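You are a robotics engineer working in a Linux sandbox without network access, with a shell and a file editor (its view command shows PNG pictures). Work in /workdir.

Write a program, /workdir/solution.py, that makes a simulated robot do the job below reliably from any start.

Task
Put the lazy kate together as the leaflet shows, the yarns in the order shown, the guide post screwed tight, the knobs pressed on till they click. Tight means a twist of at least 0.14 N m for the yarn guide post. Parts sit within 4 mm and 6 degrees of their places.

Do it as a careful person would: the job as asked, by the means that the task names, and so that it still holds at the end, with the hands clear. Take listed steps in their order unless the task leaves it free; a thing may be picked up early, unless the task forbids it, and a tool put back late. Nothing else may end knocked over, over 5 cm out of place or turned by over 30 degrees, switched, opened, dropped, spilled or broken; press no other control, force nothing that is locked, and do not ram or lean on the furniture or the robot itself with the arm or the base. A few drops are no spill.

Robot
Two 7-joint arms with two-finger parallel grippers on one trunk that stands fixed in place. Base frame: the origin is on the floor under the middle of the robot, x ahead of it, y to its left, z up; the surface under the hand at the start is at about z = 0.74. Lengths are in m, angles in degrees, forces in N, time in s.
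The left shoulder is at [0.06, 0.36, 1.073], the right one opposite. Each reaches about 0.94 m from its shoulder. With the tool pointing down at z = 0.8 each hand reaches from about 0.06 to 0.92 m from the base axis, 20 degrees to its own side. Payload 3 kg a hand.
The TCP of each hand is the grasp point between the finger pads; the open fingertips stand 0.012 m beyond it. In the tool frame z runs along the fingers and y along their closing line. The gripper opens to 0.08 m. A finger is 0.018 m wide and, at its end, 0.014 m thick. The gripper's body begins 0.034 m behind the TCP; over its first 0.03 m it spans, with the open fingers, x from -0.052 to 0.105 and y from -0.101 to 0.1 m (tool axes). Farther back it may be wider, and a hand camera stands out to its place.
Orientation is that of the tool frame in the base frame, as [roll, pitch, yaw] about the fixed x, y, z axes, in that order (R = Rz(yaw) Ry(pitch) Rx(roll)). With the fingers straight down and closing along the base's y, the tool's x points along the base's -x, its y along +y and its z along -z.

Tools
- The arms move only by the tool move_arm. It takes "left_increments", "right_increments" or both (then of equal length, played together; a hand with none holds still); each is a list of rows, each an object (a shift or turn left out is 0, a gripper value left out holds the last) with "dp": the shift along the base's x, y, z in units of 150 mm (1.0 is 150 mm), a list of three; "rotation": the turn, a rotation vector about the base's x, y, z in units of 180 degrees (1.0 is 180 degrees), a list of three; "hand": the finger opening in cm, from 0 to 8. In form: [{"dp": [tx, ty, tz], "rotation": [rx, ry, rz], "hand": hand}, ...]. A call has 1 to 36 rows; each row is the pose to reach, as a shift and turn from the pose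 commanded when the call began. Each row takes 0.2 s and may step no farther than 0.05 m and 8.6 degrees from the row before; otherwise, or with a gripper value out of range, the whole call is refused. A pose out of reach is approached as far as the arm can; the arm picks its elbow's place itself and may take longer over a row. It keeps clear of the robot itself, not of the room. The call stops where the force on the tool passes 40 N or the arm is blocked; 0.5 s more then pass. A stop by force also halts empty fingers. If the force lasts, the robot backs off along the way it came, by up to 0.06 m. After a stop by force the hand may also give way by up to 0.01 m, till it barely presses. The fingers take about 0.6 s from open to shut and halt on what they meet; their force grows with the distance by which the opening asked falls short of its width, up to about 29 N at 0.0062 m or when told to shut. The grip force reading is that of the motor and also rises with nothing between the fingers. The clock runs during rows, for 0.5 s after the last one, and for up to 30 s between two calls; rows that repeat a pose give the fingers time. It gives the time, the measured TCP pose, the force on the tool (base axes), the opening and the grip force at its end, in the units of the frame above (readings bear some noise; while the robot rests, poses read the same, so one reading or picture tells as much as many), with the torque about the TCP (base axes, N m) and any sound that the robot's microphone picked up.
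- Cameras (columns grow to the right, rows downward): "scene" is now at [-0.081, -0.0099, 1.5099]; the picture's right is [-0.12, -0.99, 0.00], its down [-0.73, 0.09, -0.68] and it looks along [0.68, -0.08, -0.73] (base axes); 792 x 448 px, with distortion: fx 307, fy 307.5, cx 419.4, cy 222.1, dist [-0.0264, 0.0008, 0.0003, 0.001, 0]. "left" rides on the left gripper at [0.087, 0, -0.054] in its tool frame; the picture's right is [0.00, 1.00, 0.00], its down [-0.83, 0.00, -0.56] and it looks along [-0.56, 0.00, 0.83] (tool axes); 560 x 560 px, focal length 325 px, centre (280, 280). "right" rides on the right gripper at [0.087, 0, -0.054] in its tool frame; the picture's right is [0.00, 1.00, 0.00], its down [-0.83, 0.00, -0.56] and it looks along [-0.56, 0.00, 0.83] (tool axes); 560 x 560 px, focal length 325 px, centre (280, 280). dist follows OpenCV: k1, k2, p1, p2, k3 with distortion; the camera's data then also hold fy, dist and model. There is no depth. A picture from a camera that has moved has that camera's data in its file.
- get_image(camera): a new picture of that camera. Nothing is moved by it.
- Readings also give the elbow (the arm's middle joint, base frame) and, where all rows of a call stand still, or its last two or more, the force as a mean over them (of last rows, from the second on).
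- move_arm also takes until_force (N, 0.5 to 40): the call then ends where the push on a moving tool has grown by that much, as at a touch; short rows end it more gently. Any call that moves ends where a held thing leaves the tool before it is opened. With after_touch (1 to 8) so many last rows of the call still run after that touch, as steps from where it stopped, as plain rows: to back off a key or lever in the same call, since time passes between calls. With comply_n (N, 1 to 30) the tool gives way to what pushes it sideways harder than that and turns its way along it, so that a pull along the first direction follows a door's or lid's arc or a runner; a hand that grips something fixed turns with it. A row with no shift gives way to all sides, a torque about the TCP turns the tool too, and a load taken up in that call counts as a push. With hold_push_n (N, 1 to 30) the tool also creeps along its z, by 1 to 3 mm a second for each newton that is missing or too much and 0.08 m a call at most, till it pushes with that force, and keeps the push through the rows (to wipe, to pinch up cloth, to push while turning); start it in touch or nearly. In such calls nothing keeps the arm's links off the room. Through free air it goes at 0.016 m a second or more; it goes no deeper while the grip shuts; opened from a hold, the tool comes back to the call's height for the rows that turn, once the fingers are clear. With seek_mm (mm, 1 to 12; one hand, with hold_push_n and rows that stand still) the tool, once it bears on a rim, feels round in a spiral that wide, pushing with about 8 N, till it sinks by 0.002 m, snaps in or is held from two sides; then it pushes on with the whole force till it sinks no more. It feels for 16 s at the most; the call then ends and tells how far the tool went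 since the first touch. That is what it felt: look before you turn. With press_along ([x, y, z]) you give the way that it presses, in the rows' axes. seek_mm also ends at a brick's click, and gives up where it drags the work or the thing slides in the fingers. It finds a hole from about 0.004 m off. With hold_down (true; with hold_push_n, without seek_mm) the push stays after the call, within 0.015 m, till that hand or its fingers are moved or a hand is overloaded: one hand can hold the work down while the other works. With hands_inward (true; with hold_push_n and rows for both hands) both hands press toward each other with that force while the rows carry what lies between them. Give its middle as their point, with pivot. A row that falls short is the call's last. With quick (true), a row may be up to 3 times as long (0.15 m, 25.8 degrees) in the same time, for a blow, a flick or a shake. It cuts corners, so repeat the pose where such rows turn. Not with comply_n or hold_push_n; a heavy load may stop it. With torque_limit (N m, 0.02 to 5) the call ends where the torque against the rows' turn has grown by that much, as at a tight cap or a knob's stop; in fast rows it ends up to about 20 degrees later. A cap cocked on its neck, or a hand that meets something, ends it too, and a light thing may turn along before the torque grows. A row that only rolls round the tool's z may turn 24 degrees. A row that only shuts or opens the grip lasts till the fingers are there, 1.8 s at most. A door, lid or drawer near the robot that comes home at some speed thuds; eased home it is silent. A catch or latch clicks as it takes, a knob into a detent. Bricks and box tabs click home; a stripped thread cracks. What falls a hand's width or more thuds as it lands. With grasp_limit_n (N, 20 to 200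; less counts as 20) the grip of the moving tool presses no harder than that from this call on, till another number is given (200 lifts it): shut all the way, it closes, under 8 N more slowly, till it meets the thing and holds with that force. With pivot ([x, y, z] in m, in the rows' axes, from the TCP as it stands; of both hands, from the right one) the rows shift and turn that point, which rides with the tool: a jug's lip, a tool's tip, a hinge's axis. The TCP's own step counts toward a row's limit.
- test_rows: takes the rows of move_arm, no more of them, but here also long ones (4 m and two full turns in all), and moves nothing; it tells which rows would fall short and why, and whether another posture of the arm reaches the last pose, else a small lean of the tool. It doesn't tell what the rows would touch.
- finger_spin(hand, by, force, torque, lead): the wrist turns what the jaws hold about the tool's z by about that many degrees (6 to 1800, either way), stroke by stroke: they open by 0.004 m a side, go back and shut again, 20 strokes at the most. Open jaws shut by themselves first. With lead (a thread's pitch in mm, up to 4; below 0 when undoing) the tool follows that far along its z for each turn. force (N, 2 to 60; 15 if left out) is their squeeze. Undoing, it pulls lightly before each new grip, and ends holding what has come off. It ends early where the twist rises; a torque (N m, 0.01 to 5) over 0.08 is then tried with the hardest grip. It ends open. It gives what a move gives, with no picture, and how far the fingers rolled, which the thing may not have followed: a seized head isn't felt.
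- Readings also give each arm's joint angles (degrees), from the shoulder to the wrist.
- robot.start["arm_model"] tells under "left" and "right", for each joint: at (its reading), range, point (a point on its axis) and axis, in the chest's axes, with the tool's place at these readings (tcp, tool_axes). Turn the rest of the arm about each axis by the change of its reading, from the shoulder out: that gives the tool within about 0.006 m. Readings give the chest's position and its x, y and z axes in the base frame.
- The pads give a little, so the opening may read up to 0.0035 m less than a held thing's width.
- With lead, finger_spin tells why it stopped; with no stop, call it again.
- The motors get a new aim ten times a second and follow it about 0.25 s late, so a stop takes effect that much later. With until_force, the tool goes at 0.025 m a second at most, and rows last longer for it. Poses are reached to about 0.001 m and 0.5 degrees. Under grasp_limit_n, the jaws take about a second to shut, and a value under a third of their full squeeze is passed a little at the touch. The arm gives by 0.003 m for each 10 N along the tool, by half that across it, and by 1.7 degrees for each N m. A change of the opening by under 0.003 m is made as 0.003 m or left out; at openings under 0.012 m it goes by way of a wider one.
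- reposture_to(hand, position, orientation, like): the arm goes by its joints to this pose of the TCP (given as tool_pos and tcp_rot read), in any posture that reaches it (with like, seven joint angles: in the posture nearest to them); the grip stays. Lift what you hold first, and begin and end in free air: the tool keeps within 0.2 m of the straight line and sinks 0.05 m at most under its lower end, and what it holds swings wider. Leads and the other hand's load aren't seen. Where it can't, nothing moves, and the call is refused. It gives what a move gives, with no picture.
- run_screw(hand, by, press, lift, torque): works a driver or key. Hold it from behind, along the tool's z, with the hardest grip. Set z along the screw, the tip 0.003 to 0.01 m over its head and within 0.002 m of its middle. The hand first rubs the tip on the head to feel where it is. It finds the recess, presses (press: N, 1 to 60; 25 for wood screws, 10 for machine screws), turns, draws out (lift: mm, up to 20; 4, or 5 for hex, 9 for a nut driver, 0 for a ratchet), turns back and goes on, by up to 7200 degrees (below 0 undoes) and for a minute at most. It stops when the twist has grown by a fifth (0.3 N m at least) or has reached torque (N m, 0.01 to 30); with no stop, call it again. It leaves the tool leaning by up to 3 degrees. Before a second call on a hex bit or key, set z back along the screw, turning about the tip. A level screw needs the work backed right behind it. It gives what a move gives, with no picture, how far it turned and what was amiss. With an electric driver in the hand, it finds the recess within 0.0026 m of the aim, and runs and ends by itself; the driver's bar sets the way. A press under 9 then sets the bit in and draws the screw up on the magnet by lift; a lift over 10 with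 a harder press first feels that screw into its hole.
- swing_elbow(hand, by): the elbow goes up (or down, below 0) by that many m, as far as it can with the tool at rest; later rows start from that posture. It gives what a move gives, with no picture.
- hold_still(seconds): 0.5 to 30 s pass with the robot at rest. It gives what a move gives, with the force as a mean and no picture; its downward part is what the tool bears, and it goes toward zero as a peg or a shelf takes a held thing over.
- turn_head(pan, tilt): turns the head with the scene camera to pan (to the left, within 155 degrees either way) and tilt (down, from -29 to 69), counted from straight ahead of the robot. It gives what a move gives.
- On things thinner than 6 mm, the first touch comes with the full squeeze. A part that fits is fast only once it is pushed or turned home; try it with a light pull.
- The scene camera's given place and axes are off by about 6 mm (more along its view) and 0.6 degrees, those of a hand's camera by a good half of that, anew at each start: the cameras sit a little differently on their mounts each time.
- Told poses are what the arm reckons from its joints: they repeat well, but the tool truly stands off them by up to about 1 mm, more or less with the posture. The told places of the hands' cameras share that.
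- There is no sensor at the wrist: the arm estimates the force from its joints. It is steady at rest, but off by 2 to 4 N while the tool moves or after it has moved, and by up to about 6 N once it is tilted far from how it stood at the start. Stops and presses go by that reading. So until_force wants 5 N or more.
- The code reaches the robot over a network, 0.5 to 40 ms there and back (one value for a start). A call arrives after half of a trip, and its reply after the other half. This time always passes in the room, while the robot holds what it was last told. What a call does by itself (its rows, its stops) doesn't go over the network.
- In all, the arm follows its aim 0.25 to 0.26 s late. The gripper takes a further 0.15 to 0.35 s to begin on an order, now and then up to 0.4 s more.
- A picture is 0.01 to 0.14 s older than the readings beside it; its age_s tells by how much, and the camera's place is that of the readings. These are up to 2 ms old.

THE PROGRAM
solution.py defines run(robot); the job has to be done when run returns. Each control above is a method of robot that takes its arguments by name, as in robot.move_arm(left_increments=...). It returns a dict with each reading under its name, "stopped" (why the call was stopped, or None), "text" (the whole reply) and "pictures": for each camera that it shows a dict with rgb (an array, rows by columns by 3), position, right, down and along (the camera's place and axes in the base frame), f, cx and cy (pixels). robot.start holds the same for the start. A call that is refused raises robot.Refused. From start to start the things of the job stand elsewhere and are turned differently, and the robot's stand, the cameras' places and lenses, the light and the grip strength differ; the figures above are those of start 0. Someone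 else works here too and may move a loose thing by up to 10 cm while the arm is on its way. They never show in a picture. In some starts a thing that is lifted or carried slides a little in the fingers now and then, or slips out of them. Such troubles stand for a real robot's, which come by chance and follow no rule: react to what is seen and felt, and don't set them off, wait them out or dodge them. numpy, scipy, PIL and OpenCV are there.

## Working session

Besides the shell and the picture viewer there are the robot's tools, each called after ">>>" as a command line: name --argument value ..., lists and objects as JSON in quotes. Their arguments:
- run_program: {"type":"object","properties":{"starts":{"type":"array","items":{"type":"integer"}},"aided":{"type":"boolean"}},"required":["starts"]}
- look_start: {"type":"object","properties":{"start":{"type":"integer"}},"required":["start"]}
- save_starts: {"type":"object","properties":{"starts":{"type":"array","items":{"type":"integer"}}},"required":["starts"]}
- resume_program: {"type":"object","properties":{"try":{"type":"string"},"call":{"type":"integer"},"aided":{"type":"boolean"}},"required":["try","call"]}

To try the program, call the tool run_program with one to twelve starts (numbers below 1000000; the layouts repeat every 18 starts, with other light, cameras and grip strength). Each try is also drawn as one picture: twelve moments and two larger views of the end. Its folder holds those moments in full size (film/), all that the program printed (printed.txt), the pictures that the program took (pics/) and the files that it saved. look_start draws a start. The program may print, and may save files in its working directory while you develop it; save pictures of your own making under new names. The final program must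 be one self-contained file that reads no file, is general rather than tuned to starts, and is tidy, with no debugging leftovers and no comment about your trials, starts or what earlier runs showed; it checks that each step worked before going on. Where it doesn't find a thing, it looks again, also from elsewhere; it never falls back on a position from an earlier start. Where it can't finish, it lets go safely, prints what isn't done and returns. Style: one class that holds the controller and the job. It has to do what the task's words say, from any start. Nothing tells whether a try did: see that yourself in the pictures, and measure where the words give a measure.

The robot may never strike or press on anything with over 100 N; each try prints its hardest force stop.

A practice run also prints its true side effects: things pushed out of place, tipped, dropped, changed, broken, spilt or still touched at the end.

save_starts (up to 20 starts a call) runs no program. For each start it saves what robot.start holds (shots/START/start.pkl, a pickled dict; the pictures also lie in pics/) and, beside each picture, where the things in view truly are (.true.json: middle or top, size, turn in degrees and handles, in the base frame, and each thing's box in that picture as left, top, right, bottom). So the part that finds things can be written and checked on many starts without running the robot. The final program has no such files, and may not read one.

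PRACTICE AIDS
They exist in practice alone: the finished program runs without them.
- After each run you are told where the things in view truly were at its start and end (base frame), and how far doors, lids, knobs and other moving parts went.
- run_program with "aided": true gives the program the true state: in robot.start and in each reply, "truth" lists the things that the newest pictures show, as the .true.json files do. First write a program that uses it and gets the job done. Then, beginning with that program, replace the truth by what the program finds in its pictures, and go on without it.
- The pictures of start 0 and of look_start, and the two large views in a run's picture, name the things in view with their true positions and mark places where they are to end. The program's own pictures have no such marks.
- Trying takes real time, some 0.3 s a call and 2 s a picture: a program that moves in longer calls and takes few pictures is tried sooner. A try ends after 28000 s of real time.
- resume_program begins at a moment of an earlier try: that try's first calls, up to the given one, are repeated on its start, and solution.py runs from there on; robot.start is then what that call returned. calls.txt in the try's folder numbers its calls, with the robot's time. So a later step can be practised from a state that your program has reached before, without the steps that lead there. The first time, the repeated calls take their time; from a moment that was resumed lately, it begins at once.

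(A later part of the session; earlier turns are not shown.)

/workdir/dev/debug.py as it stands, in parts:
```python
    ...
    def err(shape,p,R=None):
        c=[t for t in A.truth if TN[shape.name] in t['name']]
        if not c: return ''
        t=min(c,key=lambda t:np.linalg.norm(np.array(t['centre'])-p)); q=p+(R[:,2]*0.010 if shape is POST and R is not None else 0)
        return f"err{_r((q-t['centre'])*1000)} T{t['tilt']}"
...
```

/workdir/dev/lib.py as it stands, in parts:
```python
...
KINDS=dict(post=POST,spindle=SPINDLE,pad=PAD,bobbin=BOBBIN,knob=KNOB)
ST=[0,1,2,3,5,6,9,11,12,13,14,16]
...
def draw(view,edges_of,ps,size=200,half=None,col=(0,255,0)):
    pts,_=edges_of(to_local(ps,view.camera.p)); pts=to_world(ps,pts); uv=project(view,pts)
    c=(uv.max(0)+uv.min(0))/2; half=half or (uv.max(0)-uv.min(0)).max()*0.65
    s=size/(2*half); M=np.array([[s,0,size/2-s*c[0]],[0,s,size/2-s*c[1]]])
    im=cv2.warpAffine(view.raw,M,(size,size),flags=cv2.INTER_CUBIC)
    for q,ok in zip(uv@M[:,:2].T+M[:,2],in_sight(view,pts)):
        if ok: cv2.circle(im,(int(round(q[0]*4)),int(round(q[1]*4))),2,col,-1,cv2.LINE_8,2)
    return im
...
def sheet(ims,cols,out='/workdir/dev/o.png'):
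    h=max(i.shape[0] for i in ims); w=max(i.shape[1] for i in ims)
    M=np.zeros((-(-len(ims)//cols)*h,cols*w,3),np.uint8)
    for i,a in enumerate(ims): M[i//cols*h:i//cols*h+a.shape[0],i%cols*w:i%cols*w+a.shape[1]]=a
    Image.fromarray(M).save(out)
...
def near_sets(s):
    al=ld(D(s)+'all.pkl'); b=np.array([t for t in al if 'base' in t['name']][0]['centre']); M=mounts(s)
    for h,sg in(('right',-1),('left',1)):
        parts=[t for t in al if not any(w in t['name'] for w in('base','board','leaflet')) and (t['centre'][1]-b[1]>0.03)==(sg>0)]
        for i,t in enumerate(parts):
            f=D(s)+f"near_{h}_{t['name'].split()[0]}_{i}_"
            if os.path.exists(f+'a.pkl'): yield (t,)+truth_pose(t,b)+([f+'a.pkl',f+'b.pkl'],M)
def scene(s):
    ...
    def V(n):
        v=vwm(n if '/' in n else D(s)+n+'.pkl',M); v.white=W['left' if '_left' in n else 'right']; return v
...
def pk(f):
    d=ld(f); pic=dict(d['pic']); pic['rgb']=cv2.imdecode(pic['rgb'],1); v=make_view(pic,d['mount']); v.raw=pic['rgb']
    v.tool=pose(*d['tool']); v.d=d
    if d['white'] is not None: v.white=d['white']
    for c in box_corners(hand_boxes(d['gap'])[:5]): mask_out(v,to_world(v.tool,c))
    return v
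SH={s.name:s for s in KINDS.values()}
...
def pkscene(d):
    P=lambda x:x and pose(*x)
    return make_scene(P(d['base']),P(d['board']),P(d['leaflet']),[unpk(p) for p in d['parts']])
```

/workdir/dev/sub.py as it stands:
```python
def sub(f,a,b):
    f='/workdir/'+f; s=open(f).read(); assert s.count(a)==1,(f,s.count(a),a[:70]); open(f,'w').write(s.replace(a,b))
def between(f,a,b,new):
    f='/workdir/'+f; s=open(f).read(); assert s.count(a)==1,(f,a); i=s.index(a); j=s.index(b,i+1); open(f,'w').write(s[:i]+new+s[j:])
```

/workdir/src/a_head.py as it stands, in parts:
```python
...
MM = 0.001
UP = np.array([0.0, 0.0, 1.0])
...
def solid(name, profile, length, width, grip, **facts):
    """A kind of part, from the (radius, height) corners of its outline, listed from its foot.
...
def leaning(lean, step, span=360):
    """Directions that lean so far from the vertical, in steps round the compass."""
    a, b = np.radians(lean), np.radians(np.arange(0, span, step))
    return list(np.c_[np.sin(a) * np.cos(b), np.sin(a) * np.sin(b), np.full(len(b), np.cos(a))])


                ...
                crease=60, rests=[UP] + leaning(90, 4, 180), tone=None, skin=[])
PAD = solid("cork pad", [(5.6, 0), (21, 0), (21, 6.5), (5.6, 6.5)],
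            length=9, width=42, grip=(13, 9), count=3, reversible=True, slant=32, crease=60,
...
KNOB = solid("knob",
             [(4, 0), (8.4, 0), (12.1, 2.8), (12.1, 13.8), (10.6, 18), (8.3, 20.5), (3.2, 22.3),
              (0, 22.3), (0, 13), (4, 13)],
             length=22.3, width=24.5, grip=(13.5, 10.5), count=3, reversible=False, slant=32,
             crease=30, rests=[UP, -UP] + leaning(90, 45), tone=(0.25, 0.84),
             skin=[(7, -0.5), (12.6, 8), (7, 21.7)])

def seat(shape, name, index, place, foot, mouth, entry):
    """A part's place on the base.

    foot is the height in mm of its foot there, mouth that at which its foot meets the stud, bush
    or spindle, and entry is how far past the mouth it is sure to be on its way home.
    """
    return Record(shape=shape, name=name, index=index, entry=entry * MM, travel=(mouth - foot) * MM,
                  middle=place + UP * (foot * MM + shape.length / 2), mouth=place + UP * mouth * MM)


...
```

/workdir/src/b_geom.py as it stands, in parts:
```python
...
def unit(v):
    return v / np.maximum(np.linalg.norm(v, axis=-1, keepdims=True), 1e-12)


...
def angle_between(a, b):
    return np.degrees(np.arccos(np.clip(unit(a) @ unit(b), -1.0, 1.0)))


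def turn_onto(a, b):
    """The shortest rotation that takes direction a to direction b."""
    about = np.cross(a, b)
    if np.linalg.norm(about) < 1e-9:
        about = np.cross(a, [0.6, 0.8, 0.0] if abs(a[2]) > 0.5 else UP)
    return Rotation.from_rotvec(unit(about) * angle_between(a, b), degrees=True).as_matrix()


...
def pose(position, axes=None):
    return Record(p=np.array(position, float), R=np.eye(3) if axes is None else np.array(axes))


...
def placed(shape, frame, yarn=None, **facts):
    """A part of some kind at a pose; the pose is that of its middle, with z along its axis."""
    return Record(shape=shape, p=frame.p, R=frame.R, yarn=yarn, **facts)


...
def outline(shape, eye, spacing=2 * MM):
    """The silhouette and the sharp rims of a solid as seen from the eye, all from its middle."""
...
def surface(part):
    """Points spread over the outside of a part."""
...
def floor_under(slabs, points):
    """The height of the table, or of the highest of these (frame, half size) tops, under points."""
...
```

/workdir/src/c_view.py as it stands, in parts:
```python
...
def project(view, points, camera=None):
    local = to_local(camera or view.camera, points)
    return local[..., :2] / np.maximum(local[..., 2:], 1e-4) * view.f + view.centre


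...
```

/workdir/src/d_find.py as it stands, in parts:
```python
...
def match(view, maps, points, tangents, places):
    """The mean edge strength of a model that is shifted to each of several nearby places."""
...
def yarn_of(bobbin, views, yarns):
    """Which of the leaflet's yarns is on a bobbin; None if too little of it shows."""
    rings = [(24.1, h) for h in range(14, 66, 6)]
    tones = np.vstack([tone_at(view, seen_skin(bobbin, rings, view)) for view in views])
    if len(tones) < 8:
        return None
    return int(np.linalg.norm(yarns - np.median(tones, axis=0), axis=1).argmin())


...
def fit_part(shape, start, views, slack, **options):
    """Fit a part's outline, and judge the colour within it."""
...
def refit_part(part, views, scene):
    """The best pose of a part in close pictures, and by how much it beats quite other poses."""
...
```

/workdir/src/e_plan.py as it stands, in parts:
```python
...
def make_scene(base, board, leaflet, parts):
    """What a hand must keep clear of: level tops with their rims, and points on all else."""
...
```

```bash
cd /workdir && sed -n 331,600p src/f_job.py; cat dev/debug.py; cat dev/build.sh dev/sub.py dev/lib.py dev/show.py
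```

```text
        part = self.inspect(self.nearer_hand(part.p), part)
        if seat.shape is BOBBIN and part.yarn != seat.index:
            return
        if hand := self.best_hand(part, seat):
            return self.pick_up(hand, part, seat)
        self.blocked = part.p
        for other in self.neighbours(part):
            other = self.inspect(self.nearer_hand(other.p), other)
            if hand := self.best_hand(other, seat):
                return self.pick_up(hand, other, seat)
        raise RuntimeError(f"the {seat.name} can't be got at")

    def neighbours(self, part):
        """The loose parts near a part, first those without which it could be gripped."""
        def in_the_way(other):
            scene = without(self.scene(), other)
            return any(any(grasp_plans(scene, hand, part, (0, 20, 62, 90))) for hand in self.hands)

        near = [other for other in self.loose if other is not part and other.shape is not SPINDLE
                and np.linalg.norm(other.p - part.p) < 0.17]
        return sorted(near, key=lambda other: np.linalg.norm(other.p - part.p) - in_the_way(other))

    def pick_up(self, hand, part, seat):
        shape = part.shape
        plan = self.set_out(hand, self.plans_for(hand, part, seat), opening_for(shape))
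        slack = (np.eye(3), [3 * MM, 3 * MM, 0.4 * MM, 0.5, 0.5, 0.5])
        seen = fit_part(shape, part, [self.look(hand)], slack, reaches=(8.0, 5.0, 3.0, 2.0, 1.5),
                        floor=floor_for(shape, part, self.scene()))
        shift = (seen.p - part.p) * [1, 1, 0]
        if seen.score < 0.22 or np.linalg.norm(shift) > 3.5 * MM:
            raise RuntimeError(f"the {shape.name} isn't where it was")
        over, grasp = (shifted(tool, shift) for tool in plan.poses)
        self.lower(hand, [shifted(over, -2 * MM * UP), grasp], GENTLE_STEP, 9.0)
        if np.linalg.norm(hand.tool.p - grasp.p) < 2.5 * MM:
            self.grip(hand, 0.0)
            if abs(hand.gap - shape.width + MM) < 4 * MM:
                self.forget(part)
                hand.held, self.fastened = plan.held, False
                hand.held.p = to_local(hand.tool, part.p + shift) * [1, 0, 1]
                self.go(hand, [shifted(grasp, (BUSH_DEPTH + 20 * MM) * UP)], GENTLE_STEP)
                if shape is POST:
                    self.measure_held(hand, [self.look(hand)])
                return
            self.grip(hand, opening_for(shape))
        self.go(hand, [over], GENTLE_STEP)
        raise RuntimeError(f"the fingers didn't get round the {shape.name}")

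    def measure_held(self, hand, views):
        """Find how the part lies in the fingers."""
        held = fit_held(hand.held, views)
        if held.score > 0.15:
            hand.held = held

    # ------------------------------------------------------------------------ placing parts
    def let_go(self, hand, top):
        """Open the fingers, and lift them clear of some height."""
        shape, hand.held = hand.held.shape, None
        self.grip(hand, opening_for(shape))
        self.go(hand, [clear_above(hand.tool, top)], 2 * GENTLE_STEP)

    def set_down(self, hand, plans):
        plan = self.set_out(hand, plans(self.scene(), hand, hand.held))
        self.measure_held(hand, [self.look(hand)])
        touching = holding(hand.held, plan.spot, plan.yaw, plan.lean)
        self.lower(hand, [shifted(touching, 15 * MM * UP), shifted(touching, -MM * UP)],
                   FEELING_STEP, 6.0)
        if hand.tool.p[2] > touching.p[2] + 6 * MM:
            self.go(hand, [plan.poses[0]], GENTLE_STEP)
            raise RuntimeError(f"something is under the {hand.held.shape.name}")
        self.loose.append(plan.after)
        self.let_go(hand, surface(plan.after)[:, 2].max())

    def deliver(self, hand, seat):
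        """Put the held part into its seat if it lies right for that, and else set it down."""
        if self.blocked is None and any(insert_plans(self.scene(), hand, hand.held, seat)):
            self.insert(hand, seat)
        else:
            self.set_down(hand, self.set_down_plans(seat))

    def aim(self, hand, seat):
        """Measure the held part and its seat; give the plan, the seat's mouth and its axis."""
        plan = self.set_out(hand, insert_plans(self.scene(), hand, hand.held, seat))
        views = [self.look(hand)]
        self.go(hand, [plan.poses[1]], CARRY_STEP)
        views.append(self.look(hand))
        self.measure_held(hand, views)
        self.follow_base(hand, views)
        views = [hiding(view, [placed(seat.shape, compose(view.tool, hand.held))]) for view in views]
        mouth = axis = to_world(self.base, seat.mouth)
        if seat.shape is SPINDLE:
            mouth = axis = fit_bush(views, mouth).p
        elif seat.shape is not POST:
            mouth, score = fit_tip(views, self.base, seat)
            if score < 0.3:
                self.find_base(hand)
                raise RuntimeError(f"the spindle for the {seat.name} doesn't show")
        return plan, mouth, axis

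    def insert(self, hand, seat):
        plan, mouth, axis = self.aim(hand, seat)
        if abs(slant_of(hand.held)) > seat.shape.slant + 3:
            return
        at_mouth, on_axis = (holding(hand.held, point, plan.yaw) for point in (mouth, axis))
        way = [shifted(at_mouth, -min(plan.depth + 2 * MM, 12 * MM) * UP)]
        if plan.depth > 12 * MM:
            way += [shifted(on_axis, -depth * UP) for depth in (min(plan.depth, 30 * MM), plan.depth)]
        self.go(hand, [shifted(at_mouth, 18 * MM * UP), shifted(at_mouth, 6 * MM * UP)], 2 * GENTLE_STEP)
        self.filled.append(seat)
        self.lower(hand, [shifted(at_mouth, 4 * MM * UP)] + way, FEELING_STEP, 7.0)
        if at_mouth.p[2] - hand.tool.p[2] < seat.entry:
            self.play(hand, [{}] * 3, hold_push_n=8, seek_mm=3, press_along=[0, 0, -1])
        if at_mouth.p[2] - hand.tool.p[2] < seat.entry:
            self.filled.pop()
            self.go(hand, [shifted(at_mouth, 20 * MM * UP)], GENTLE_STEP)
            raise RuntimeError(f"the {seat.name} didn't go in")
        if seat.shape is KNOB:
            self.press(hand, 22.0)
        self.let_go(hand, max(mouth[2], to_world(self.base, seat.middle)[2] + seat.shape.length / 2)
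                    + (25 * MM if seat.shape is POST else 0.0))

    def press(self, hand, most):
        """Push down, a little harder each time, until a knob clicks; then ease off."""
        pushes = 0
        while not self.fastened and hand.force[2] < most and pushes < 8:
            self.play(hand, [{"dp": [0.0, 0.0, -1.5 * MM / 0.15]}] * 2)
            pushes += 1
        self.play(hand, [{"dp": [0.0, 0.0, max(hand.force[2], 0.0) * 0.3 * MM / 0.15]}])

    def from_above(self, hand, point, gap):
        """Take the hand, pointing straight down, to just above a point; give the pose there."""
        tools = [pose(point, attitude(easy_yaw(hand, point) + yaw, 0)) for yaw in (0, 30, -30, 60, -60)]
        plans = (Record(poses=[shifted(tool, 45 * MM * UP), tool]) for tool in tools)
        return self.set_out(hand, plans, gap).poses[1]

    def tighten(self, hand, post):
        """Screw the post down till it takes a twist well above what is asked."""
        grasp = self.from_above(hand, post.p + UP * (POST.grip[0] - POST.length / 2), opening_for(POST))
        self.lower(hand, [grasp], GENTLE_STEP, 9.0)
        for _ in range(4):
            reply = self.call("finger_spin", hand=hand.name, by=1200, lead=1, torque=0.25, force=20)
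            if "torque asked for" in str(reply["stopped"]):
                self.fastened = True
                break
        self.grip(hand, opening_for(POST))
        self.go(hand, [shifted(hand.tool, 55 * MM * UP)], 2 * GENTLE_STEP)

    def press_home(self, hand, knob):
        """Press a knob on with the shut fingertips."""
        touching = self.from_above(hand, knob.p + UP * (KNOB.length / 2 + FINGERTIP), 0.0)
        self.lower(hand, [shifted(touching, 8 * MM * UP), shifted(touching, -3 * MM * UP)],
                   FEELING_STEP, 7.0)
        self.press(hand, 32.0)
        self.go(hand, [shifted(touching, 30 * MM * UP)], 2 * GENTLE_STEP)

    def examine(self, hand, seat):
        """The part in a seat as the pictures show it, or None."""
        middle, views = to_world(self.base, seat.middle), []
        for _ in range(2):
            views.append(self.close_look(hand, middle, max(seat.shape.radius, 15 * MM), views))
        self.follow_base(hand, views)
        home = compose(self.base, pose(seat.middle))
        slack = (np.eye(3), [2 * MM, 2 * MM, 3 * MM, 2.0, 2.0, 0.01])
        fits = [fit_part(seat.shape, shifted(home, rise * MM * UP), views, slack, floor=self.base.p[2])
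                for rise in (0, 3, 6)]
        part = max(fits, key=lambda fit: fit.score)
        if seat.shape is BOBBIN:
            part.yarn = yarn_of(part, views, self.yarns)
        return part if part.score > 0.22 and part.colour > 0.3 else None

    def secure(self, seat):
        """Look at the part in a seat; make it fast if it isn't, and else note it as done."""
        hand = self.nearer_hand(to_world(self.base, seat.middle))
        part = self.examine(hand, seat)
        if part is None:
            self.filled.pop()
            self.lost_near.append(to_world(self.base, seat.middle))
            raise RuntimeError(f"the {seat.name} isn't in its place")
        off = to_local(self.base, part.p) - seat.middle
        if seat.shape is POST and not (self.fastened and off[2] < 2 * MM):
            self.tighten(hand, pose([*to_world(self.base, STUD)[:2], part.p[2]]))
        elif seat.shape is KNOB and not (self.fastened and off[2] < 2 * MM):
            self.press_home(hand, part)
        elif off[2] > 2.5 * MM:
            raise RuntimeError(f"the {seat.name} doesn't sit right down")
        else:
            self.done.append(seat)

    # ------------------------------------------------------------------------ the steps
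    def persist(self, action, finished):
        """Repeat an action until something is finished, and carry on after setbacks."""
        setbacks = 0
        for _ in range(30):
            if finished():
                return
            try:
                action()
            except self.troubles as trouble:
                print(f"Setback: {trouble}")
                setbacks += 1
                if setbacks > 7:
                    break
        raise RuntimeError("too many setbacks")

    def get_ready(self):
        """Find the base, set up both cameras, and read the leaflet."""
        right, left = self.hands
        if not self.base:
            self.find_base(right)
        elif not right.mount.any():
            self.calibrate(right)
        elif not self.board:
            self.balance_white(right, self.find_board(right))
        elif not self.leaflet:
            self.read_leaflet(right)
            self.sweep_table(right, FIRST_LOOKS)
        else:
            self.calibrate(left)
            self.sweep_table(left, FIRST_LOOKS)

    def advance(self, seat):
        """Do the next thing that a seat needs."""
        if hand := self.holder():
            self.deliver(hand, seat)
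        elif any(other is seat for other in self.filled):
            self.secure(seat)
        else:
            self.fetch(seat)

    def put_away(self, hand):
        """Set down what a hand still holds: on a free spot, or else right where it is."""
        self.blocked = self.base.p
        try:
            self.set_down(hand, self.set_down_plans(None))
        except self.troubles:
            if hand.held:
                self.lower(hand, [pose([*hand.tool.p[:2], TABLE_Z], hand.tool.R)], FEELING_STEP, 6.0)
                self.let_go(hand, hand.tool.p[2])

    def withdraw(self):
        """Leave both hands empty and clear of the work."""
        if hand := self.holder():
            self.put_away(hand)
        for hand in self.hands:
            self.park(hand)

    def assemble(self):
        try:
            self.persist(self.get_ready, lambda: self.hands[1].mount.any())
            for seat in SEATS:
                self.persist(lambda: self.advance(seat), lambda: any(s is seat for s in self.done))
                print(f"The {seat.name} is in its place.")
        except RuntimeError as trouble:
            print(f"Giving up: {trouble}")
        try:
            self.persist(self.withdraw, lambda: all(hand.parked for hand in self.hands))
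        except RuntimeError:
            print("The hands could not be drawn back.")
        left_over = [seat.name for seat in SEATS[len(self.done):]]
        print("Not done: " + ", ".join(left_over) if left_over else "The lazy kate is assembled.")


def run(robot):
    KateAssembler(robot).assemble()


# ======== dev only
import pickle, time, traceback
def _r(v,n=1): return np.round(np.asarray(v,float),n).tolist()
TN={'guide post':'guide post','spindle':'spindle','cork pad':'cork','bobbin':'bobbin','knob':'knob'}
def install(A,save=True):
    A.n=0; A.truth=[]; A.known={}; A.inhand=''; A.clock=0; A.t0=time.time()
    def log(*a): print(f'[{A.clock:.0f}|{A.n}]',*a)
    A.log=log
    def err(shape,p,R=None):
        c=[t for t in A.truth if TN[shape.name] in t['name']]
        if not c: return ''
        t=min(c,key=lambda t:np.linalg.norm(np.array(t['centre'])-p)); q=p+(R[:,2]*0.010 if shape is POST and R is not None else 0)
        return f"err{_r((q-t['centre'])*1000)} T{t['tilt']}"
    def ds(p): return f"{p.shape.name} {_r(p.p,4)} ax{_r(p.R[:,2],2)} s{getattr(p,'score',0):.2f}/{getattr(p,'colour',0):.2f} y{p.yarn} {err(p.shape,p.p,p.R)}"
    def wrap(name,after=None,before=None):
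        f=getattr(A,name)
        def g(*a,**k):
            if before: before(*a,**k)
            r=f(*a,**k)
            if after: after(r,*a,**k)
            return r
        setattr(A,name,g)
    def wrapg(name,after):
        f=globals()[name]; f=getattr(f,'orig',f)
        def g(*a,**k):
            r=f(*a,**k); after(r,*a,**k); return r
        g.orig=f; globals()[name]=g
    def rd(reply):
        A.clock=reply.get('clock',A.clock)
        if reply.get('truth') and reply.get('pictures'):
            t=reply['truth']; A.truth=t.get('things',t) if isinstance(t,dict) else t
            H=A.holder()
            for x in A.truth:
                c=np.array(x['centre'])
                if H and TN[H.held.shape.name] in x['name'] and np.linalg.norm(c-H.tool.p)<.055 and np.linalg.norm(c-compose(H.tool,H.held).p)<.04:
                    A.inhand=f"TRUE{_r(to_local(H.tool,c)*1000)} T{x['tilt']}"; continue
                K=A.known.setdefault(x['name'],[])
                if not any(np.linalg.norm(c-k)<.003 for k in K):
                    if len(K)>=(3 if any(w in x['name'] for w in('spindle','cork','knob')) else 1) and not (A.base and any(np.linalg.norm(c-to_world(A.base,s.middle))<.017 and TN[s.shape.name] in x['name'] for s in A.filled)):
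                        log('  TRUTH moved',x['name'],x['centre'],'T',x['tilt'],'yaw',x['yaw'])
                    K.append(c)
        if reply.get('pictures'): A.pic=reply['pictures']
        ex=[l[:170] for l in reply['text'].split('\n') if l.startswith(('heard','stopped')) or 'seek' in l or 'rolled' in l or 'sank' in l]
        if ex or reply.get('stopped'):
            h=[h for h in A.hands if not h.parked][0]
            log('   !',[e[:110] for e in ex] or str(reply.get('stopped'))[:150],_r(h.tool.p,4),'F',_r(h.force),'gap',h.gap)
    wrap('take_readings',lambda r,reply:rd(reply))
    def sv(v,hand):
        A.n+=1; v.n=A.n
        if save:
            pic=dict(A.pic[hand.name]); pic['rgb']=cv2.imencode('.jpg',np.ascontiguousarray(pic['rgb']),[1,97,cv2.IMWRITE_JPEG_SAMPLING_FACTOR,cv2.IMWRITE_JPEG_SAMPLING_FACTOR_444])[1]
            pk=lambda p:p and dict(shape=p.shape.name,p=p.p,R=p.R,yarn=p.yarn)
            pr=lambda p:p and (p.p,p.R)
            pickle.dump(dict(pic=pic,mount=hand.mount,white=hand.white,tool=pr(hand.tool),gap=hand.gap,hand=hand.name,held=pk(hand.held),truth=A.truth,base=pr(A.base),board=pr(A.board),leaflet=pr(A.leaflet),parts=[pk(p) for p in A.scene().parts] if A.base else [],yarns=A.yarns),open(f'v{A.n:03d}.pk','wb'))
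    wrap('look',sv)
    wrap('find_base',lambda r,h:log('base',_r(A.base.p,4),f'{heading(A.base.R[:,0]):.1f} s{A.base.score:.2f}'))
    wrapg('calibrate',lambda r,v,*a:log('cal',len(v),_r(r[0]*1000),_r(r[1].p,4),f'rms {r[2]:.2f}'))
    wrap('find_board',lambda r,h:log('board',_r(A.board.p,4),_r(heading(A.board.R[:,0]))))
    wrap('read_leaflet',lambda r,h:log('leaflet',_r(A.leaflet.p,3),_r(A.yarns,2)))
    wrapg('spot_parts',lambda r,*a:[log('  spot',ds(p)) for p in r])
    wrapg('refit_part',lambda r,p,v,*a:log('  refit',len(v),ds(r[0]),f'lead {r[1]:.2f}'))
    wrap('inspect',lambda r,h,p:r.shape is BOBBIN and log('  yarn',r.yarn))
    def fh(r,held,views):
        w=compose(views[-1].tool,r); d=turn_between(held,r)
        log('  held',f's{r.score:.2f}',_r(r.p*1000),'d',_r((r.p-held.p)*1000),f'slant {slant_of(r):.1f} (was {slant_of(held):.1f}) roll {np.degrees(r.R[1,2]):.1f} [{r.rival[0]:.2f}/{r.rival[1]:.2f}]',err(r.shape,w.p,w.R),A.inhand)
    wrapg('fit_held',fh)
    wrapg('fit_tip',lambda r,v,b,s:log('  tip',_r((r[0]-to_world(b,s.mouth))*1000),f's{r[1]:.2f}'))
    def ff(r,v,e,s,g):
        if g<0.002: log('  base',_r((r.p-s.p)*1000),f'{heading(r.R[:,0]):.2f} s{r.score:.2f} n{r.count}')
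    wrapg('fit_flat',ff)
    def lw(r,h,w,step,f): log('  lower: left',_r((h.tool.p-w[-1].p)*1000),'F',_r(h.force),'att',_r(angles_of(h,h.tool),0),h.name,f'el{elbow_lean(h):.0f}')
    wrap('lower',lw)
    wrap('reachable',lambda r,h,w:r or log('  unreachable',h.name,[(_r(x.p,3),_r(angles_of(h,x),0)) for x in w[-2:]]))
    wrap('pick_up',lambda r,h,p,s:log('PICKED',p.shape.name,h.name,'gap',h.gap))
    wrap('set_down',lambda r,h,p:log('SET DOWN',ds(A.loose[-1])))
    wrap('press',lambda r,h,m:log('  pressed',A.fastened,_r(h.tool.p,4),_r(h.force)))
    wrap('examine',lambda r,h,s:log('  exam',r and (ds(r),_r((to_local(A.base,r.p)-s.middle)*1000))))
    wrap('tighten',lambda r,h,p:log('  tightened',A.fastened))
    def cl(r,c,**k):
        if c=='swing_elbow':
            h=[h for h in A.hands if h.name==k['hand']][0]; log('  elbow',h.name,f'{A.lean:.0f}->{elbow_lean(h):.0f}',_r(h.elbow,2),r[h.name+'_joint angles'],r['stopped'])
    def clb(c,**k):
        if c=='swing_elbow': A.lean=elbow_lean([h for h in A.hands if h.name==k['hand']][0])
    wrap('call',cl,clb)
    wrap('secure',lambda r,s:s.shape is POST and log('  post truth',[(t['centre'],t['yaw']) for t in A.truth if 'post' in t['name']]))
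    wrap('lose_part',None,lambda h:log('LOST',h.held.shape.name,_r(h.tool.p,3),'gap',h.gap))
    wrapg('fit_eyelet',lambda r,p,v:None)
def run(robot):
    A=KateAssembler(robot); install(A)
    try: A.assemble()
    except Exception: traceback.print_exc(file=__import__('sys').stdout)
    print('clock',A.clock,'pics',A.n,'real',round(time.time()-A.t0)); print('\n'*3)
#!/bin/sh
cd /workdir; if [ "$1" = final ]; then cat src/*.py > solution.py; else cat src/*.py dev/debug.py $1 > solution.py; fi; python3 -c "import ast;ast.parse(open('solution.py').read())"; wc -l solution.py
def sub(f,a,b):
    f='/workdir/'+f; s=open(f).read(); assert s.count(a)==1,(f,s.count(a),a[:70]); open(f,'w').write(s.replace(a,b))
def between(f,a,b,new):
    f='/workdir/'+f; s=open(f).read(); assert s.count(a)==1,(f,a); i=s.index(a); j=s.index(b,i+1); open(f,'w').write(s[:i]+new+s[j:])
import pickle,glob,sys,os,json
src=''.join(open(f).read() for f in sorted(glob.glob('/workdir/src/*.py')))
exec(compile(src,'solution','exec'))
from PIL import Image
KINDS=dict(post=POST,spindle=SPINDLE,pad=PAD,bobbin=BOBBIN,knob=KNOB)
ST=[0,1,2,3,5,6,9,11,12,13,14,16]
def D(s): return f'/workdir/runs/010_start{s}/'
def ld(f): return pickle.load(open(f,'rb'))
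def mounts(s): return ld(D(s)+'mount.pk')
def vw(f,mount):
    d=ld(f); v=make_view(d['pic'],mount); v.raw=d['pic']['rgb']; v.last=d['last']; return v
def draw(view,edges_of,ps,size=200,half=None,col=(0,255,0)):
    pts,_=edges_of(to_local(ps,view.camera.p)); pts=to_world(ps,pts); uv=project(view,pts)
    c=(uv.max(0)+uv.min(0))/2; half=half or (uv.max(0)-uv.min(0)).max()*0.65
    s=size/(2*half); M=np.array([[s,0,size/2-s*c[0]],[0,s,size/2-s*c[1]]])
    im=cv2.warpAffine(view.raw,M,(size,size),flags=cv2.INTER_CUBIC)
    for q,ok in zip(uv@M[:,:2].T+M[:,2],in_sight(view,pts)):
        if ok: cv2.circle(im,(int(round(q[0]*4)),int(round(q[1]*4))),2,col,-1,cv2.LINE_8,2)
    return im
def txt(im,t,y=12): cv2.putText(im,t,(2,y),0,0.38,(255,255,255),1,cv2.LINE_AA); return im
def sheet(ims,cols,out='/workdir/dev/o.png'):
    h=max(i.shape[0] for i in ims); w=max(i.shape[1] for i in ims)
    M=np.zeros((-(-len(ims)//cols)*h,cols*w,3),np.uint8)
    for i,a in enumerate(ims): M[i//cols*h:i//cols*h+a.shape[0],i%cols*w:i%cols*w+a.shape[1]]=a
    Image.fromarray(M).save(out)
def vwm(f,M):
    d=ld(f); h=d.get('hand') or ('left' if '_left' in f else 'right'); v=vw(f,M[h]); l=v.last
    v.tool=pose(l[h+'_tool_pos'],Rotation.from_euler('xyz',l[h+'_tcp_rot'],degrees=True).as_matrix())
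    for c in box_corners(hand_boxes(l[h+'_finger_gap'])[:5]): mask_out(v,to_world(v.tool,c))
    return v
NAME={'steel':'spindle','cork':'pad','end':'knob','yarn':'post','red':'bobbin','blue':'bobbin','white':'bobbin'}
def truth_pose(t,b):
    c=np.array(t['centre']); k=NAME[t['name'].split()[0]]; tl=np.radians(t['tilt'])
    if k=='post': a=t['yaw']-90
    elif t['tilt']==90: a=t.get('ax',0)
    else:
        d=c[:2]-b[:2]-[0.02,0]; a=(0 if d[0]>0 else 180) if abs(d[0])-0.155>abs(d[1])-0.4 else (90 if d[1]>0 else -90)
    ax=np.array([np.sin(tl)*np.cos(np.radians(a)),np.sin(tl)*np.sin(np.radians(a)),np.cos(tl)])
    return k,pose(c-(ax*0.010 if k=="post" else 0),turn_onto(UP,ax))
def near_sets(s):
    al=ld(D(s)+'all.pkl'); b=np.array([t for t in al if 'base' in t['name']][0]['centre']); M=mounts(s)
    for h,sg in(('right',-1),('left',1)):
        parts=[t for t in al if not any(w in t['name'] for w in('base','board','leaflet')) and (t['centre'][1]-b[1]>0.03)==(sg>0)]
        for i,t in enumerate(parts):
            f=D(s)+f"near_{h}_{t['name'].split()[0]}_{i}_"
            if os.path.exists(f+'a.pkl'): yield (t,)+truth_pose(t,b)+([f+'a.pkl',f+'b.pkl'],M)
def scene(s):
    al=ld(D(s)+'all.pkl'); b=np.array([t for t in al if 'base' in t['name']][0]['centre'])
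    base=pose([b[0],b[1],.7775]); board=pose([b[0]+.02,b[1],.748])
    slabs=[(board,BOARD_HALF),(base,BASE_HALF),(pose(to_world(board,RACK_SLOTS[1])),RACK_HALF)]
    parts=[truth_pose(t,b)+(t,) for t in al if not any(w in t['name'] for w in('base','board','leaflet'))]
    M=mounts(s); W={}
    for h in ('left','right'):
        v=vwm(D(s)+f'sur_{h}_1.pkl',M); g=level_grid(board.p,BOARD_HALF,.748,.005).reshape(-1,3); g=g[in_sight(v,g)&(floor_under(slabs,g)<.75)]
        W[h]=np.median(tone_at(v,g),0)
    def V(n):
        v=vwm(n if '/' in n else D(s)+n+'.pkl',M); v.white=W['left' if '_left' in n else 'right']; return v
    return Record(base=base,board=board,slabs=slabs,parts=parts,V=V,al=al,b=b)
def pk(f):
    d=ld(f); pic=dict(d['pic']); pic['rgb']=cv2.imdecode(pic['rgb'],1); v=make_view(pic,d['mount']); v.raw=pic['rgb']
    v.tool=pose(*d['tool']); v.d=d
    if d['white'] is not None: v.white=d['white']
    for c in box_corners(hand_boxes(d['gap'])[:5]): mask_out(v,to_world(v.tool,c))
    return v
SH={s.name:s for s in KINDS.values()}
def unpk(p): return p and placed(SH[p['shape']],pose(p['p'],p['R']),p['yarn'])
def pkscene(d):
    P=lambda x:x and pose(*x)
    return make_scene(P(d['base']),P(d['board']),P(d['leaflet']),[unpk(p) for p in d['parts']])
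exec(open('/workdir/dev/lib.py').read())
# show.py size run:pic[:x,y,z,half] ...
S=int(sys.argv[1]); ims=[]
for a in sys.argv[2:]:
    p=a.split(':'); v=pk(glob.glob(f'/workdir/runs/*{p[0]}')[-1]+f'/v{int(p[1]):03d}.pk'); im=v.raw
    if len(p)>2:
        q=list(map(float,p[2].split(','))); c=project(v,np.array(q[:3])); s=S/(2*q[3]); im=cv2.warpAffine(im,np.array([[s,0,S/2-s*c[0]],[0,s,S/2-s*c[1]]]),(S,S),flags=cv2.INTER_CUBIC)
    else: im=cv2.resize(im,(S,S),interpolation=cv2.INTER_AREA)
    ims.append(txt(im.copy(),':'.join(p[:2])))
sheet(ims,max(1,1280//S))
```

```bash
cd /workdir && ls runs | tr '\n' ' '; du -sh runs; df -h /workdir | tail -1; grep -h "spot" runs/013_start121/printed.txt | cut -c1-150 | head -40
```

```text
002_start6 003_start6 004_start6 005_start6 006_start6 007_start6 008_start6 009_start6 010_start0 010_start1 010_start11 010_start12 010_start13 010_start14 010_start16 010_start2 010_start3 010_start5 010_start6 010_start9 011_start12 012_start12 013_start108 013_start109 013_start110 013_start111 013_start113 013_start114 013_start115 013_start117 013_start119 013_start121 013_start123 013_start124 1.8G	runs
/dev/vda        252G  3.3G   78G   4% /
[36|10]   spot bobbin [0.7503, -0.4132, 0.783] ax[-0.01, 0.02, 1.0] s0.60/0.90 yNone err[2.3, -4.2, -5.0] T0
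[36|10]   spot bobbin [0.6573, -0.4029, 0.7871] ax[-0.0, 0.0, 1.0] s0.67/0.86 yNone err[-0.7, 0.1, -0.9] T0
[36|10]   spot bobbin [0.5302, -0.334, 0.7878] ax[0.0, -0.0, 1.0] s0.64/0.90 yNone err[-0.8, 0.0, -0.2] T0
[36|10]   spot knob [0.4596, 0.0064, 0.7602] ax[0.04, -1.0, 0.06] s0.61/0.79 yNone err[-0.4, -2.6, 1.2] T0
[36|10]   spot knob [0.425, 0.0609, 0.7516] ax[-0.14, -0.13, 0.98] s0.76/0.78 yNone err[-2.0, 1.9, -3.4] T22
[36|10]   spot guide post [0.8993, -0.304, 0.7536] ax[-0.21, -0.97, 0.12] s0.41/0.86 yNone err[387.2, 83.3, -6.2] T91
[36|10]   spot guide post [0.8531, -0.2939, 0.7537] ax[-0.22, -0.97, 0.12] s0.45/0.84 yNone err[341.0, 93.4, -6.1] T91
[36|10]   spot guide post [0.8247, -0.2879, 0.7539] ax[-0.23, -0.97, 0.11] s0.48/0.86 yNone err[312.4, 99.5, -6.0] T91
[71|18]   spot cork pad [0.6114, 0.2336, 0.7563] ax[-0.01, -0.18, 0.98] s0.60/0.99 yNone err[-2.6, -4.4, 4.3] T0
[71|18]   spot cork pad [0.5311, 0.2603, 0.7519] ax[-0.01, 0.01, 1.0] s0.81/0.97 yNone err[-1.9, -0.7, -0.1] T0
[71|18]   spot cork pad [0.7407, 0.228, 0.752] ax[0.02, 0.02, 1.0] s0.64/0.99 yNone err[-1.3, -1.0, 0.0] T0
[71|18]   spot spindle [0.683, 0.198, 0.8155] ax[-0.01, -0.01, 1.0] s0.60/1.00 yNone err[-2.0, -2.0, 1.5] T0
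[71|18]   spot spindle [0.6824, 0.2518, 0.8151] ax[-0.01, -0.03, 1.0] s0.54/1.00 yNone err[-2.6, -3.2, 1.1] T0
[78|19]   spot knob [0.6819, 0.3099, 0.7583] ax[-0.05, -0.07, 1.0] s0.86/0.89 yNone err[-1.1, -1.1, -0.7] T0
[78|19]   spot spindle [0.6862, 0.142, 0.8154] ax[-0.05, 0.03, 1.0] s0.63/1.00 yNone err[1.2, -3.0, 1.4] T0
[155|29]   spot guide post [0.8247, -0.2874, 0.7539] ax[-0.21, -0.97, 0.13] s0.43/0.86 yNone err[312.5, 99.9, -5.8] T91
[155|29]   spot guide post [0.8907, -0.302, 0.754] ax[-0.21, -0.97, 0.13] s0.42/0.85 yNone err[378.5, 85.4, -5.8] T91
[155|29]   spot guide post [0.8583, -0.2948, 0.7539] ax[-0.24, -0.96, 0.1] s0.71/0.83 yNone err[345.9, 92.6, -6.2] T91
[214|39]   spot guide post [0.8904, -0.3028, 0.7539] ax[-0.22, -0.97, 0.12] s0.43/0.87 yNone err[378.3, 84.5, -5.9] T91
[214|39]   spot guide post [0.8207, -0.2875, 0.7534] ax[-0.22, -0.97, 0.12] s0.44/0.85 yNone err[308.5, 99.8, -6.3] T91
```

```bash
cd /workdir && grep -n "knob" runs/013_start114/printed.txt | cut -c1-190 | head -30; echo; grep -n "knob" runs/013_start117/printed.txt | cut -c1-190 | head
```

```text
6:[34|10]   spot knob [0.3938, 0.1376, 0.7515] ax[0.0, -0.01, 1.0] s0.64/0.69 yNone err[-4.2, 2.6, 0.5] T180
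15:[79|19]   spot knob [0.5644, 0.3639, 0.7602] ax[-0.0, -0.12, 0.99] s0.84/0.73 yNone err[0.4, -0.1, 1.2] T0
16:[79|19]   spot knob [0.7242, 0.3396, 0.7588] ax[-0.07, -0.07, 1.0] s0.81/0.82 yNone err[1.2, 0.6, -0.2] T0
148:[778|109]   refit 2 knob [0.3978, 0.1361, 0.7561] ax[0.05, -0.04, 1.0] s0.55/0.82 yNone err[-0.2, 1.1, 5.1] T180 lead 0.12
150:[788|110] PICKED knob right gap 0.0242
157:Setback: the right knob didn't go in
164:Setback: the right knob didn't go in
171:Setback: the right knob didn't go in
178:Setback: the right knob didn't go in
185:Setback: the right knob didn't go in
192:Setback: the right knob didn't go in
199:Setback: the right knob didn't go in
206:Setback: the right knob didn't go in
211:[1029|127] SET DOWN knob [0.5625, -0.2346, 0.7599] ax[0.0, 0.0, 1.0] s0.00/0.00 yNone err[0.5, 1.4, -25.1] T179
212:Not done: right knob, middle knob, left knob

8:[32|10]   spot knob [0.4542, 0.1535, 0.76] ax[0.0, -0.1, 1.0] s0.79/0.86 yNone err[0.2, -1.5, 1.0] T0
9:[32|10]   spot knob [0.418, 0.0205, 0.7507] ax[0.04, -0.13, 0.99] s0.64/0.65 yNone err[-1.0, -0.5, -1.3] T90
18:[74|19]   spot knob [0.4525, 0.4006, 0.751] ax[0.03, -0.08, 1.0] s0.56/0.61 yNone err[-0.5, -1.4, -1.0] T90
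69:Not done: guide post, right spindle, middle spindle, left spindle, right cork pad, middle cork pad, left cork pad, right bobbin, middle bobbin, left bobbin, right knob, middle knob, left 
```

```bash
cd /workdir && cat > dev/k1.py <<'E'
exec(open('/workdir/dev/lib.py').read())
exec(open('/workdir/dev/sub.py').read())
vs=[pk(f'runs/013_start114/v{n}.pk') for n in (108,109)]
print([t for t in vs[0].d['truth'] if 'knob' in t['name']])
c=np.array([0.398,0.135,0.751])
ims=[]
for v in vs:
    uv=project(v,c); S=400; s=S/90
    ims.append(cv2.warpAffine(v.raw,np.array([[s,0,S/2-s*uv[0]],[0,s,S/2-s*uv[1]]]),(S,S),flags=cv2.INTER_CUBIC))
    print(v.camera.p, v.camera.R[:,2])
for ax in (UP,-UP):
    f=fit_part(KNOB,pose(c,turn_onto(UP,ax)),vs,(np.eye(3),[6*MM,6*MM,.5*MM,3,3,3]),reaches=(8.,5,3,2,1.5,1.5))
    print(f.p,f.R[:,2],f.score,f.colour)
    for v in vs: ims.append(draw(v,lambda e:outline(KNOB,e),f,400))
sheet([ims[i] for i in (0,2,4,1,3,5)],3)
E
python3 dev/k1.py
```

```text
[{'name': 'end knob', 'centre': [0.398, 0.135, 0.751], 'size': [0.025, 0.025, 0.022], 'yaw': 60.0, 'tilt': 180, 'foot_top_z': [0.74, 0.763]}, {'name': 'end knob', 'centre': [0.564, 0.364, 0.759], 'size': [0.025, 0.025, 0.022], 'yaw': -38.0, 'tilt': 0, 'foot_top_z': [0.748, 0.77]}, {'name': 'end knob', 'centre': [0.723, 0.338, 0.759], 'size': [0.025, 0.025, 0.022], 'yaw': 168.0, 'tilt': 0, 'foot_top_z': [0.748, 0.77]}]
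[0.45516676 0.10141968 0.87754067] [-0.42330487  0.28168754 -0.86108368]
[0.34441922 0.0884167  0.87890737] [ 0.37433205  0.33146376 -0.86602961]
[0.39818875 0.13832238 0.75119757] [-0.00419739  0.00352955  0.99998496] 0.1805280951298202 0.8008381924206259
[0.39747108 0.13620703 0.75155572] [-0.03290759  0.04217655 -0.99856809] 0.45239787458136893 0.8087461413238464
```

View /workdir/dev/o.png

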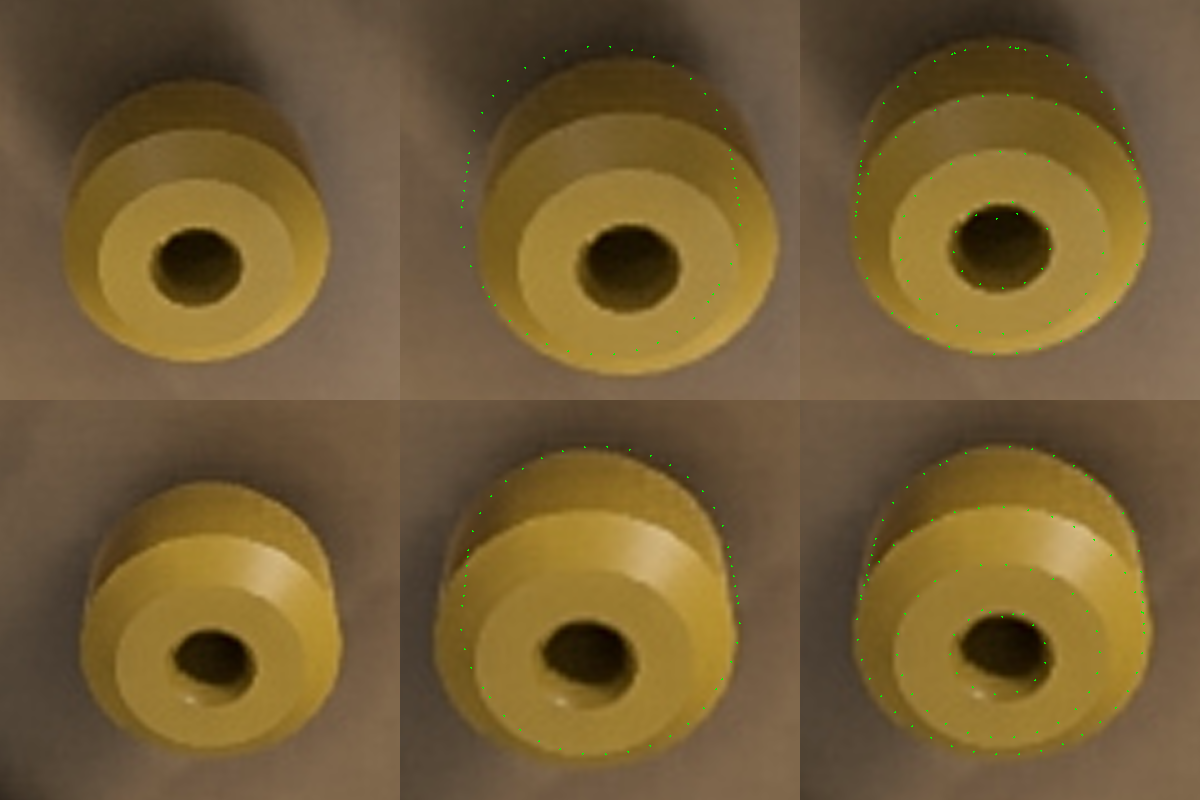

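```bash
cd /workdir && cat > dev/e1.py <<'E'
exec(open('/workdir/dev/sub.py').read())
between('src/a_head.py','PAD = solid(','def seat(','''PAD = solid("cork pad", [(5.6, 0), (20.8, 0), (20.8, 7.5), (5.6, 7.5)],
            length=9, width=42, grip=(13, 9), count=3, reversible=True, slant=32, crease=60,
            rests=[UP] + leaning(18, 90), tone=(0.28, 0.41), skin=[(14, -0.5), (14, 8)])
BOBBIN = solid("bobbin",
               [(5.5, 0), (28, 0), (28, 7.3), (23.9, 7.3), (23.9, 70.4), (28, 70.4), (28, 77.7),
                (5.5, 77.7)],
               length=80, width=56, grip=(73, 75), count=3, reversible=True, slant=32, crease=60,
               rests=[UP] + leaning(13, 90) + leaning(90, 12, 180), tone=(0.20, 0.34),
               skin=[(17, -0.5), (28.5, 3.6), (28.5, 74), (17, 78.2)])
KNOB = solid("knob",
             [(4.3, 0), (8.8, 0), (12.2, 2.8), (12.2, 13.8), (10.75, 18), (7.9, 20.5), (4.4, 21.9),
              (0, 21.9), (0, 13), (4.3, 13)],
             length=22.3, width=24.5, grip=(13.5, 10.5), count=3, reversible=False, slant=32,
             crease=30, rests=[UP, -UP] + leaning(90, 45), tone=(0.25, 0.84),
             skin=[(7, -0.5), (12.7, 8), (7, 21.5)])


''')
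sub('src/d_find.py','rings = [(24.1, h)','rings = [(24.4, h)')
E
cp -r src dev/src_013; python3 dev/e1.py
cat > dev/insp.py <<'E'
# all close inspections with their truth
exec(open('/workdir/dev/lib.py').read())
import re
def inspections(kind=None,runs='01[3-9]_start*'):
    for s in ST:
        S=None
        for t,k,ps,fs,M in near_sets(s):
            if kind and k not in kind: continue
            S=S or scene(s)
            yield f'd{s}',KINDS[k],ps,t['tilt'],[S.V(f) for f in fs],make_scene(S.base,S.board,None,[])
    for d in sorted(glob.glob('/workdir/runs/'+runs)):
        for l in open(d+'/printed.txt'):
            m=re.match(r'\[\d+\|(\d+)\]\s+refit (\d) ([a-z ]+) (\[.*?\]) ax(\[.*?\]) .*err(\[.*?\]) T(\d+)',l)
            if not m: continue
            sh=SH[m[3]]
            if kind and not any(KINDS[k] is sh for k in kind): continue
            e=np.array(eval(m[6]))/1000
            if np.linalg.norm(e)>.012: continue
            n=int(m[1]); vs=[pk(f'{d}/v{i:03d}.pk') for i in range(n-int(m[2])+1,n+1)]
            yield d[-3:]+f':{n}',sh,pose(np.array(eval(m[4]))-e,turn_onto(UP,unit(np.array(eval(m[5]))))),int(m[7]),vs,pkscene(vs[-1].d)
E
cat > dev/t5.py <<'E'
exec(open('/workdir/dev/insp.py').read())
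for name,sh,ps,T,vs,sc in inspections(sys.argv[1:]):
    r,lead=refit_part(placed(sh,pose(ps.p+[.002,-.002,0],ps.R if sh is not KNOB else np.eye(3))),vs,sc)
    tilt=angle_between(r.R[:,2],UP); S=surface(r)
    print(name,sh.name,'T',T,'->',round(tilt),'s%.2f c%.2f lead %.2f'%(r.score,r.colour,lead),np.round((r.p-ps.p)*1000,1),'gap %.1f'%(1000*(S[:,2]-floor_under(sc.slabs,S)).min()),'<<<<' if abs(tilt-T)>8 or lead<.08 else '')
E
time python3 dev/t5.py knob > dev/t5.out; grep -c . dev/t5.out; grep -v "T 0 " dev/t5.out; grep "T 0 " dev/t5.out | awk '{print $7,$10,$(NF-0),$(NF-1)}' | sort | awk 'NR%4==1' | tr '\n' ';'; grep '<<' dev/t5.out
```

```text
59
d1 knob T 23 -> 19 s0.64 c0.65 lead 0.18 [-0.3  1.4 -0. ] gap 1.6 
d6 knob T 180 -> 1 s0.63 c0.50 lead 0.13 [-1.7  0.4  4.3] gap 4.0 <<<<
d9 knob T 90 -> 78 s0.50 c0.73 lead 0.07 [-1.4 -0.4 -0.6] gap -1.6 <<<<
d9 knob T 90 -> 78 s0.69 c0.66 lead 0.12 [-0.9 -0.4 -0.7] gap -1.9 <<<<
d13 knob T 22 -> 23 s0.65 c0.62 lead 0.18 [ 0.   0.9 -0.5] gap 0.9 
114:109 knob T 180 -> 4 s0.57 c0.80 lead 0.24 [-0.3  1.   5.2] gap 4.5 <<<<
123:115 knob T 22 -> 19 s0.69 c0.65 lead 0.26 [ 0.1  0.3 -1.2] gap 0.4 
s0.50 0.05 <<<< -0.2;s0.57 0.12 -1.4 gap;s0.70 0.08 <<<< -2.3;s0.71 0.10 -2.2 gap;s0.72 0.15 -2.4 gap;s0.72 0.35 -1.1 gap;s0.74 0.12 -0.6 gap;s0.74 0.24 -0.9 gap;s0.76 0.24 -1.1 gap;s0.78 0.17 -2.2 gap;s0.79 0.17 -1.9 gap;s0.80 0.17 -1.4 gap;s0.80 0.34 0.4 gap;d3 knob T 0 -> 2 s0.52 c0.78 lead 0.05 [ 0.6 -1.7 -2.3] gap -2.8 <<<<
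d3 knob T 0 -> 1 s0.70 c0.75 lead 0.08 [ 0.3 -0.8 -2. ] gap -2.3 <<<<
d6 knob T 180 -> 1 s0.63 c0.50 lead 0.13 [-1.7  0.4  4.3] gap 4.0 <<<<
d9 knob T 90 -> 78 s0.50 c0.73 lead 0.07 [-1.4 -0.4 -0.6] gap -1.6 <<<<
d9 knob T 90 -> 78 s0.69 c0.66 lead 0.12 [-0.9 -0.4 -0.7] gap -1.9 <<<<
110:110 knob T 0 -> 4 s0.50 c0.73 lead 0.05 [ 0.5 -0.   0.3] gap -0.2 <<<<
114:109 knob T 180 -> 4 s0.57 c0.80 lead 0.24 [-0.3  1.   5.2] gap 4.5 <<<<
real	0m21.604s
user	0m22.353s
sys	0m0.307s
```

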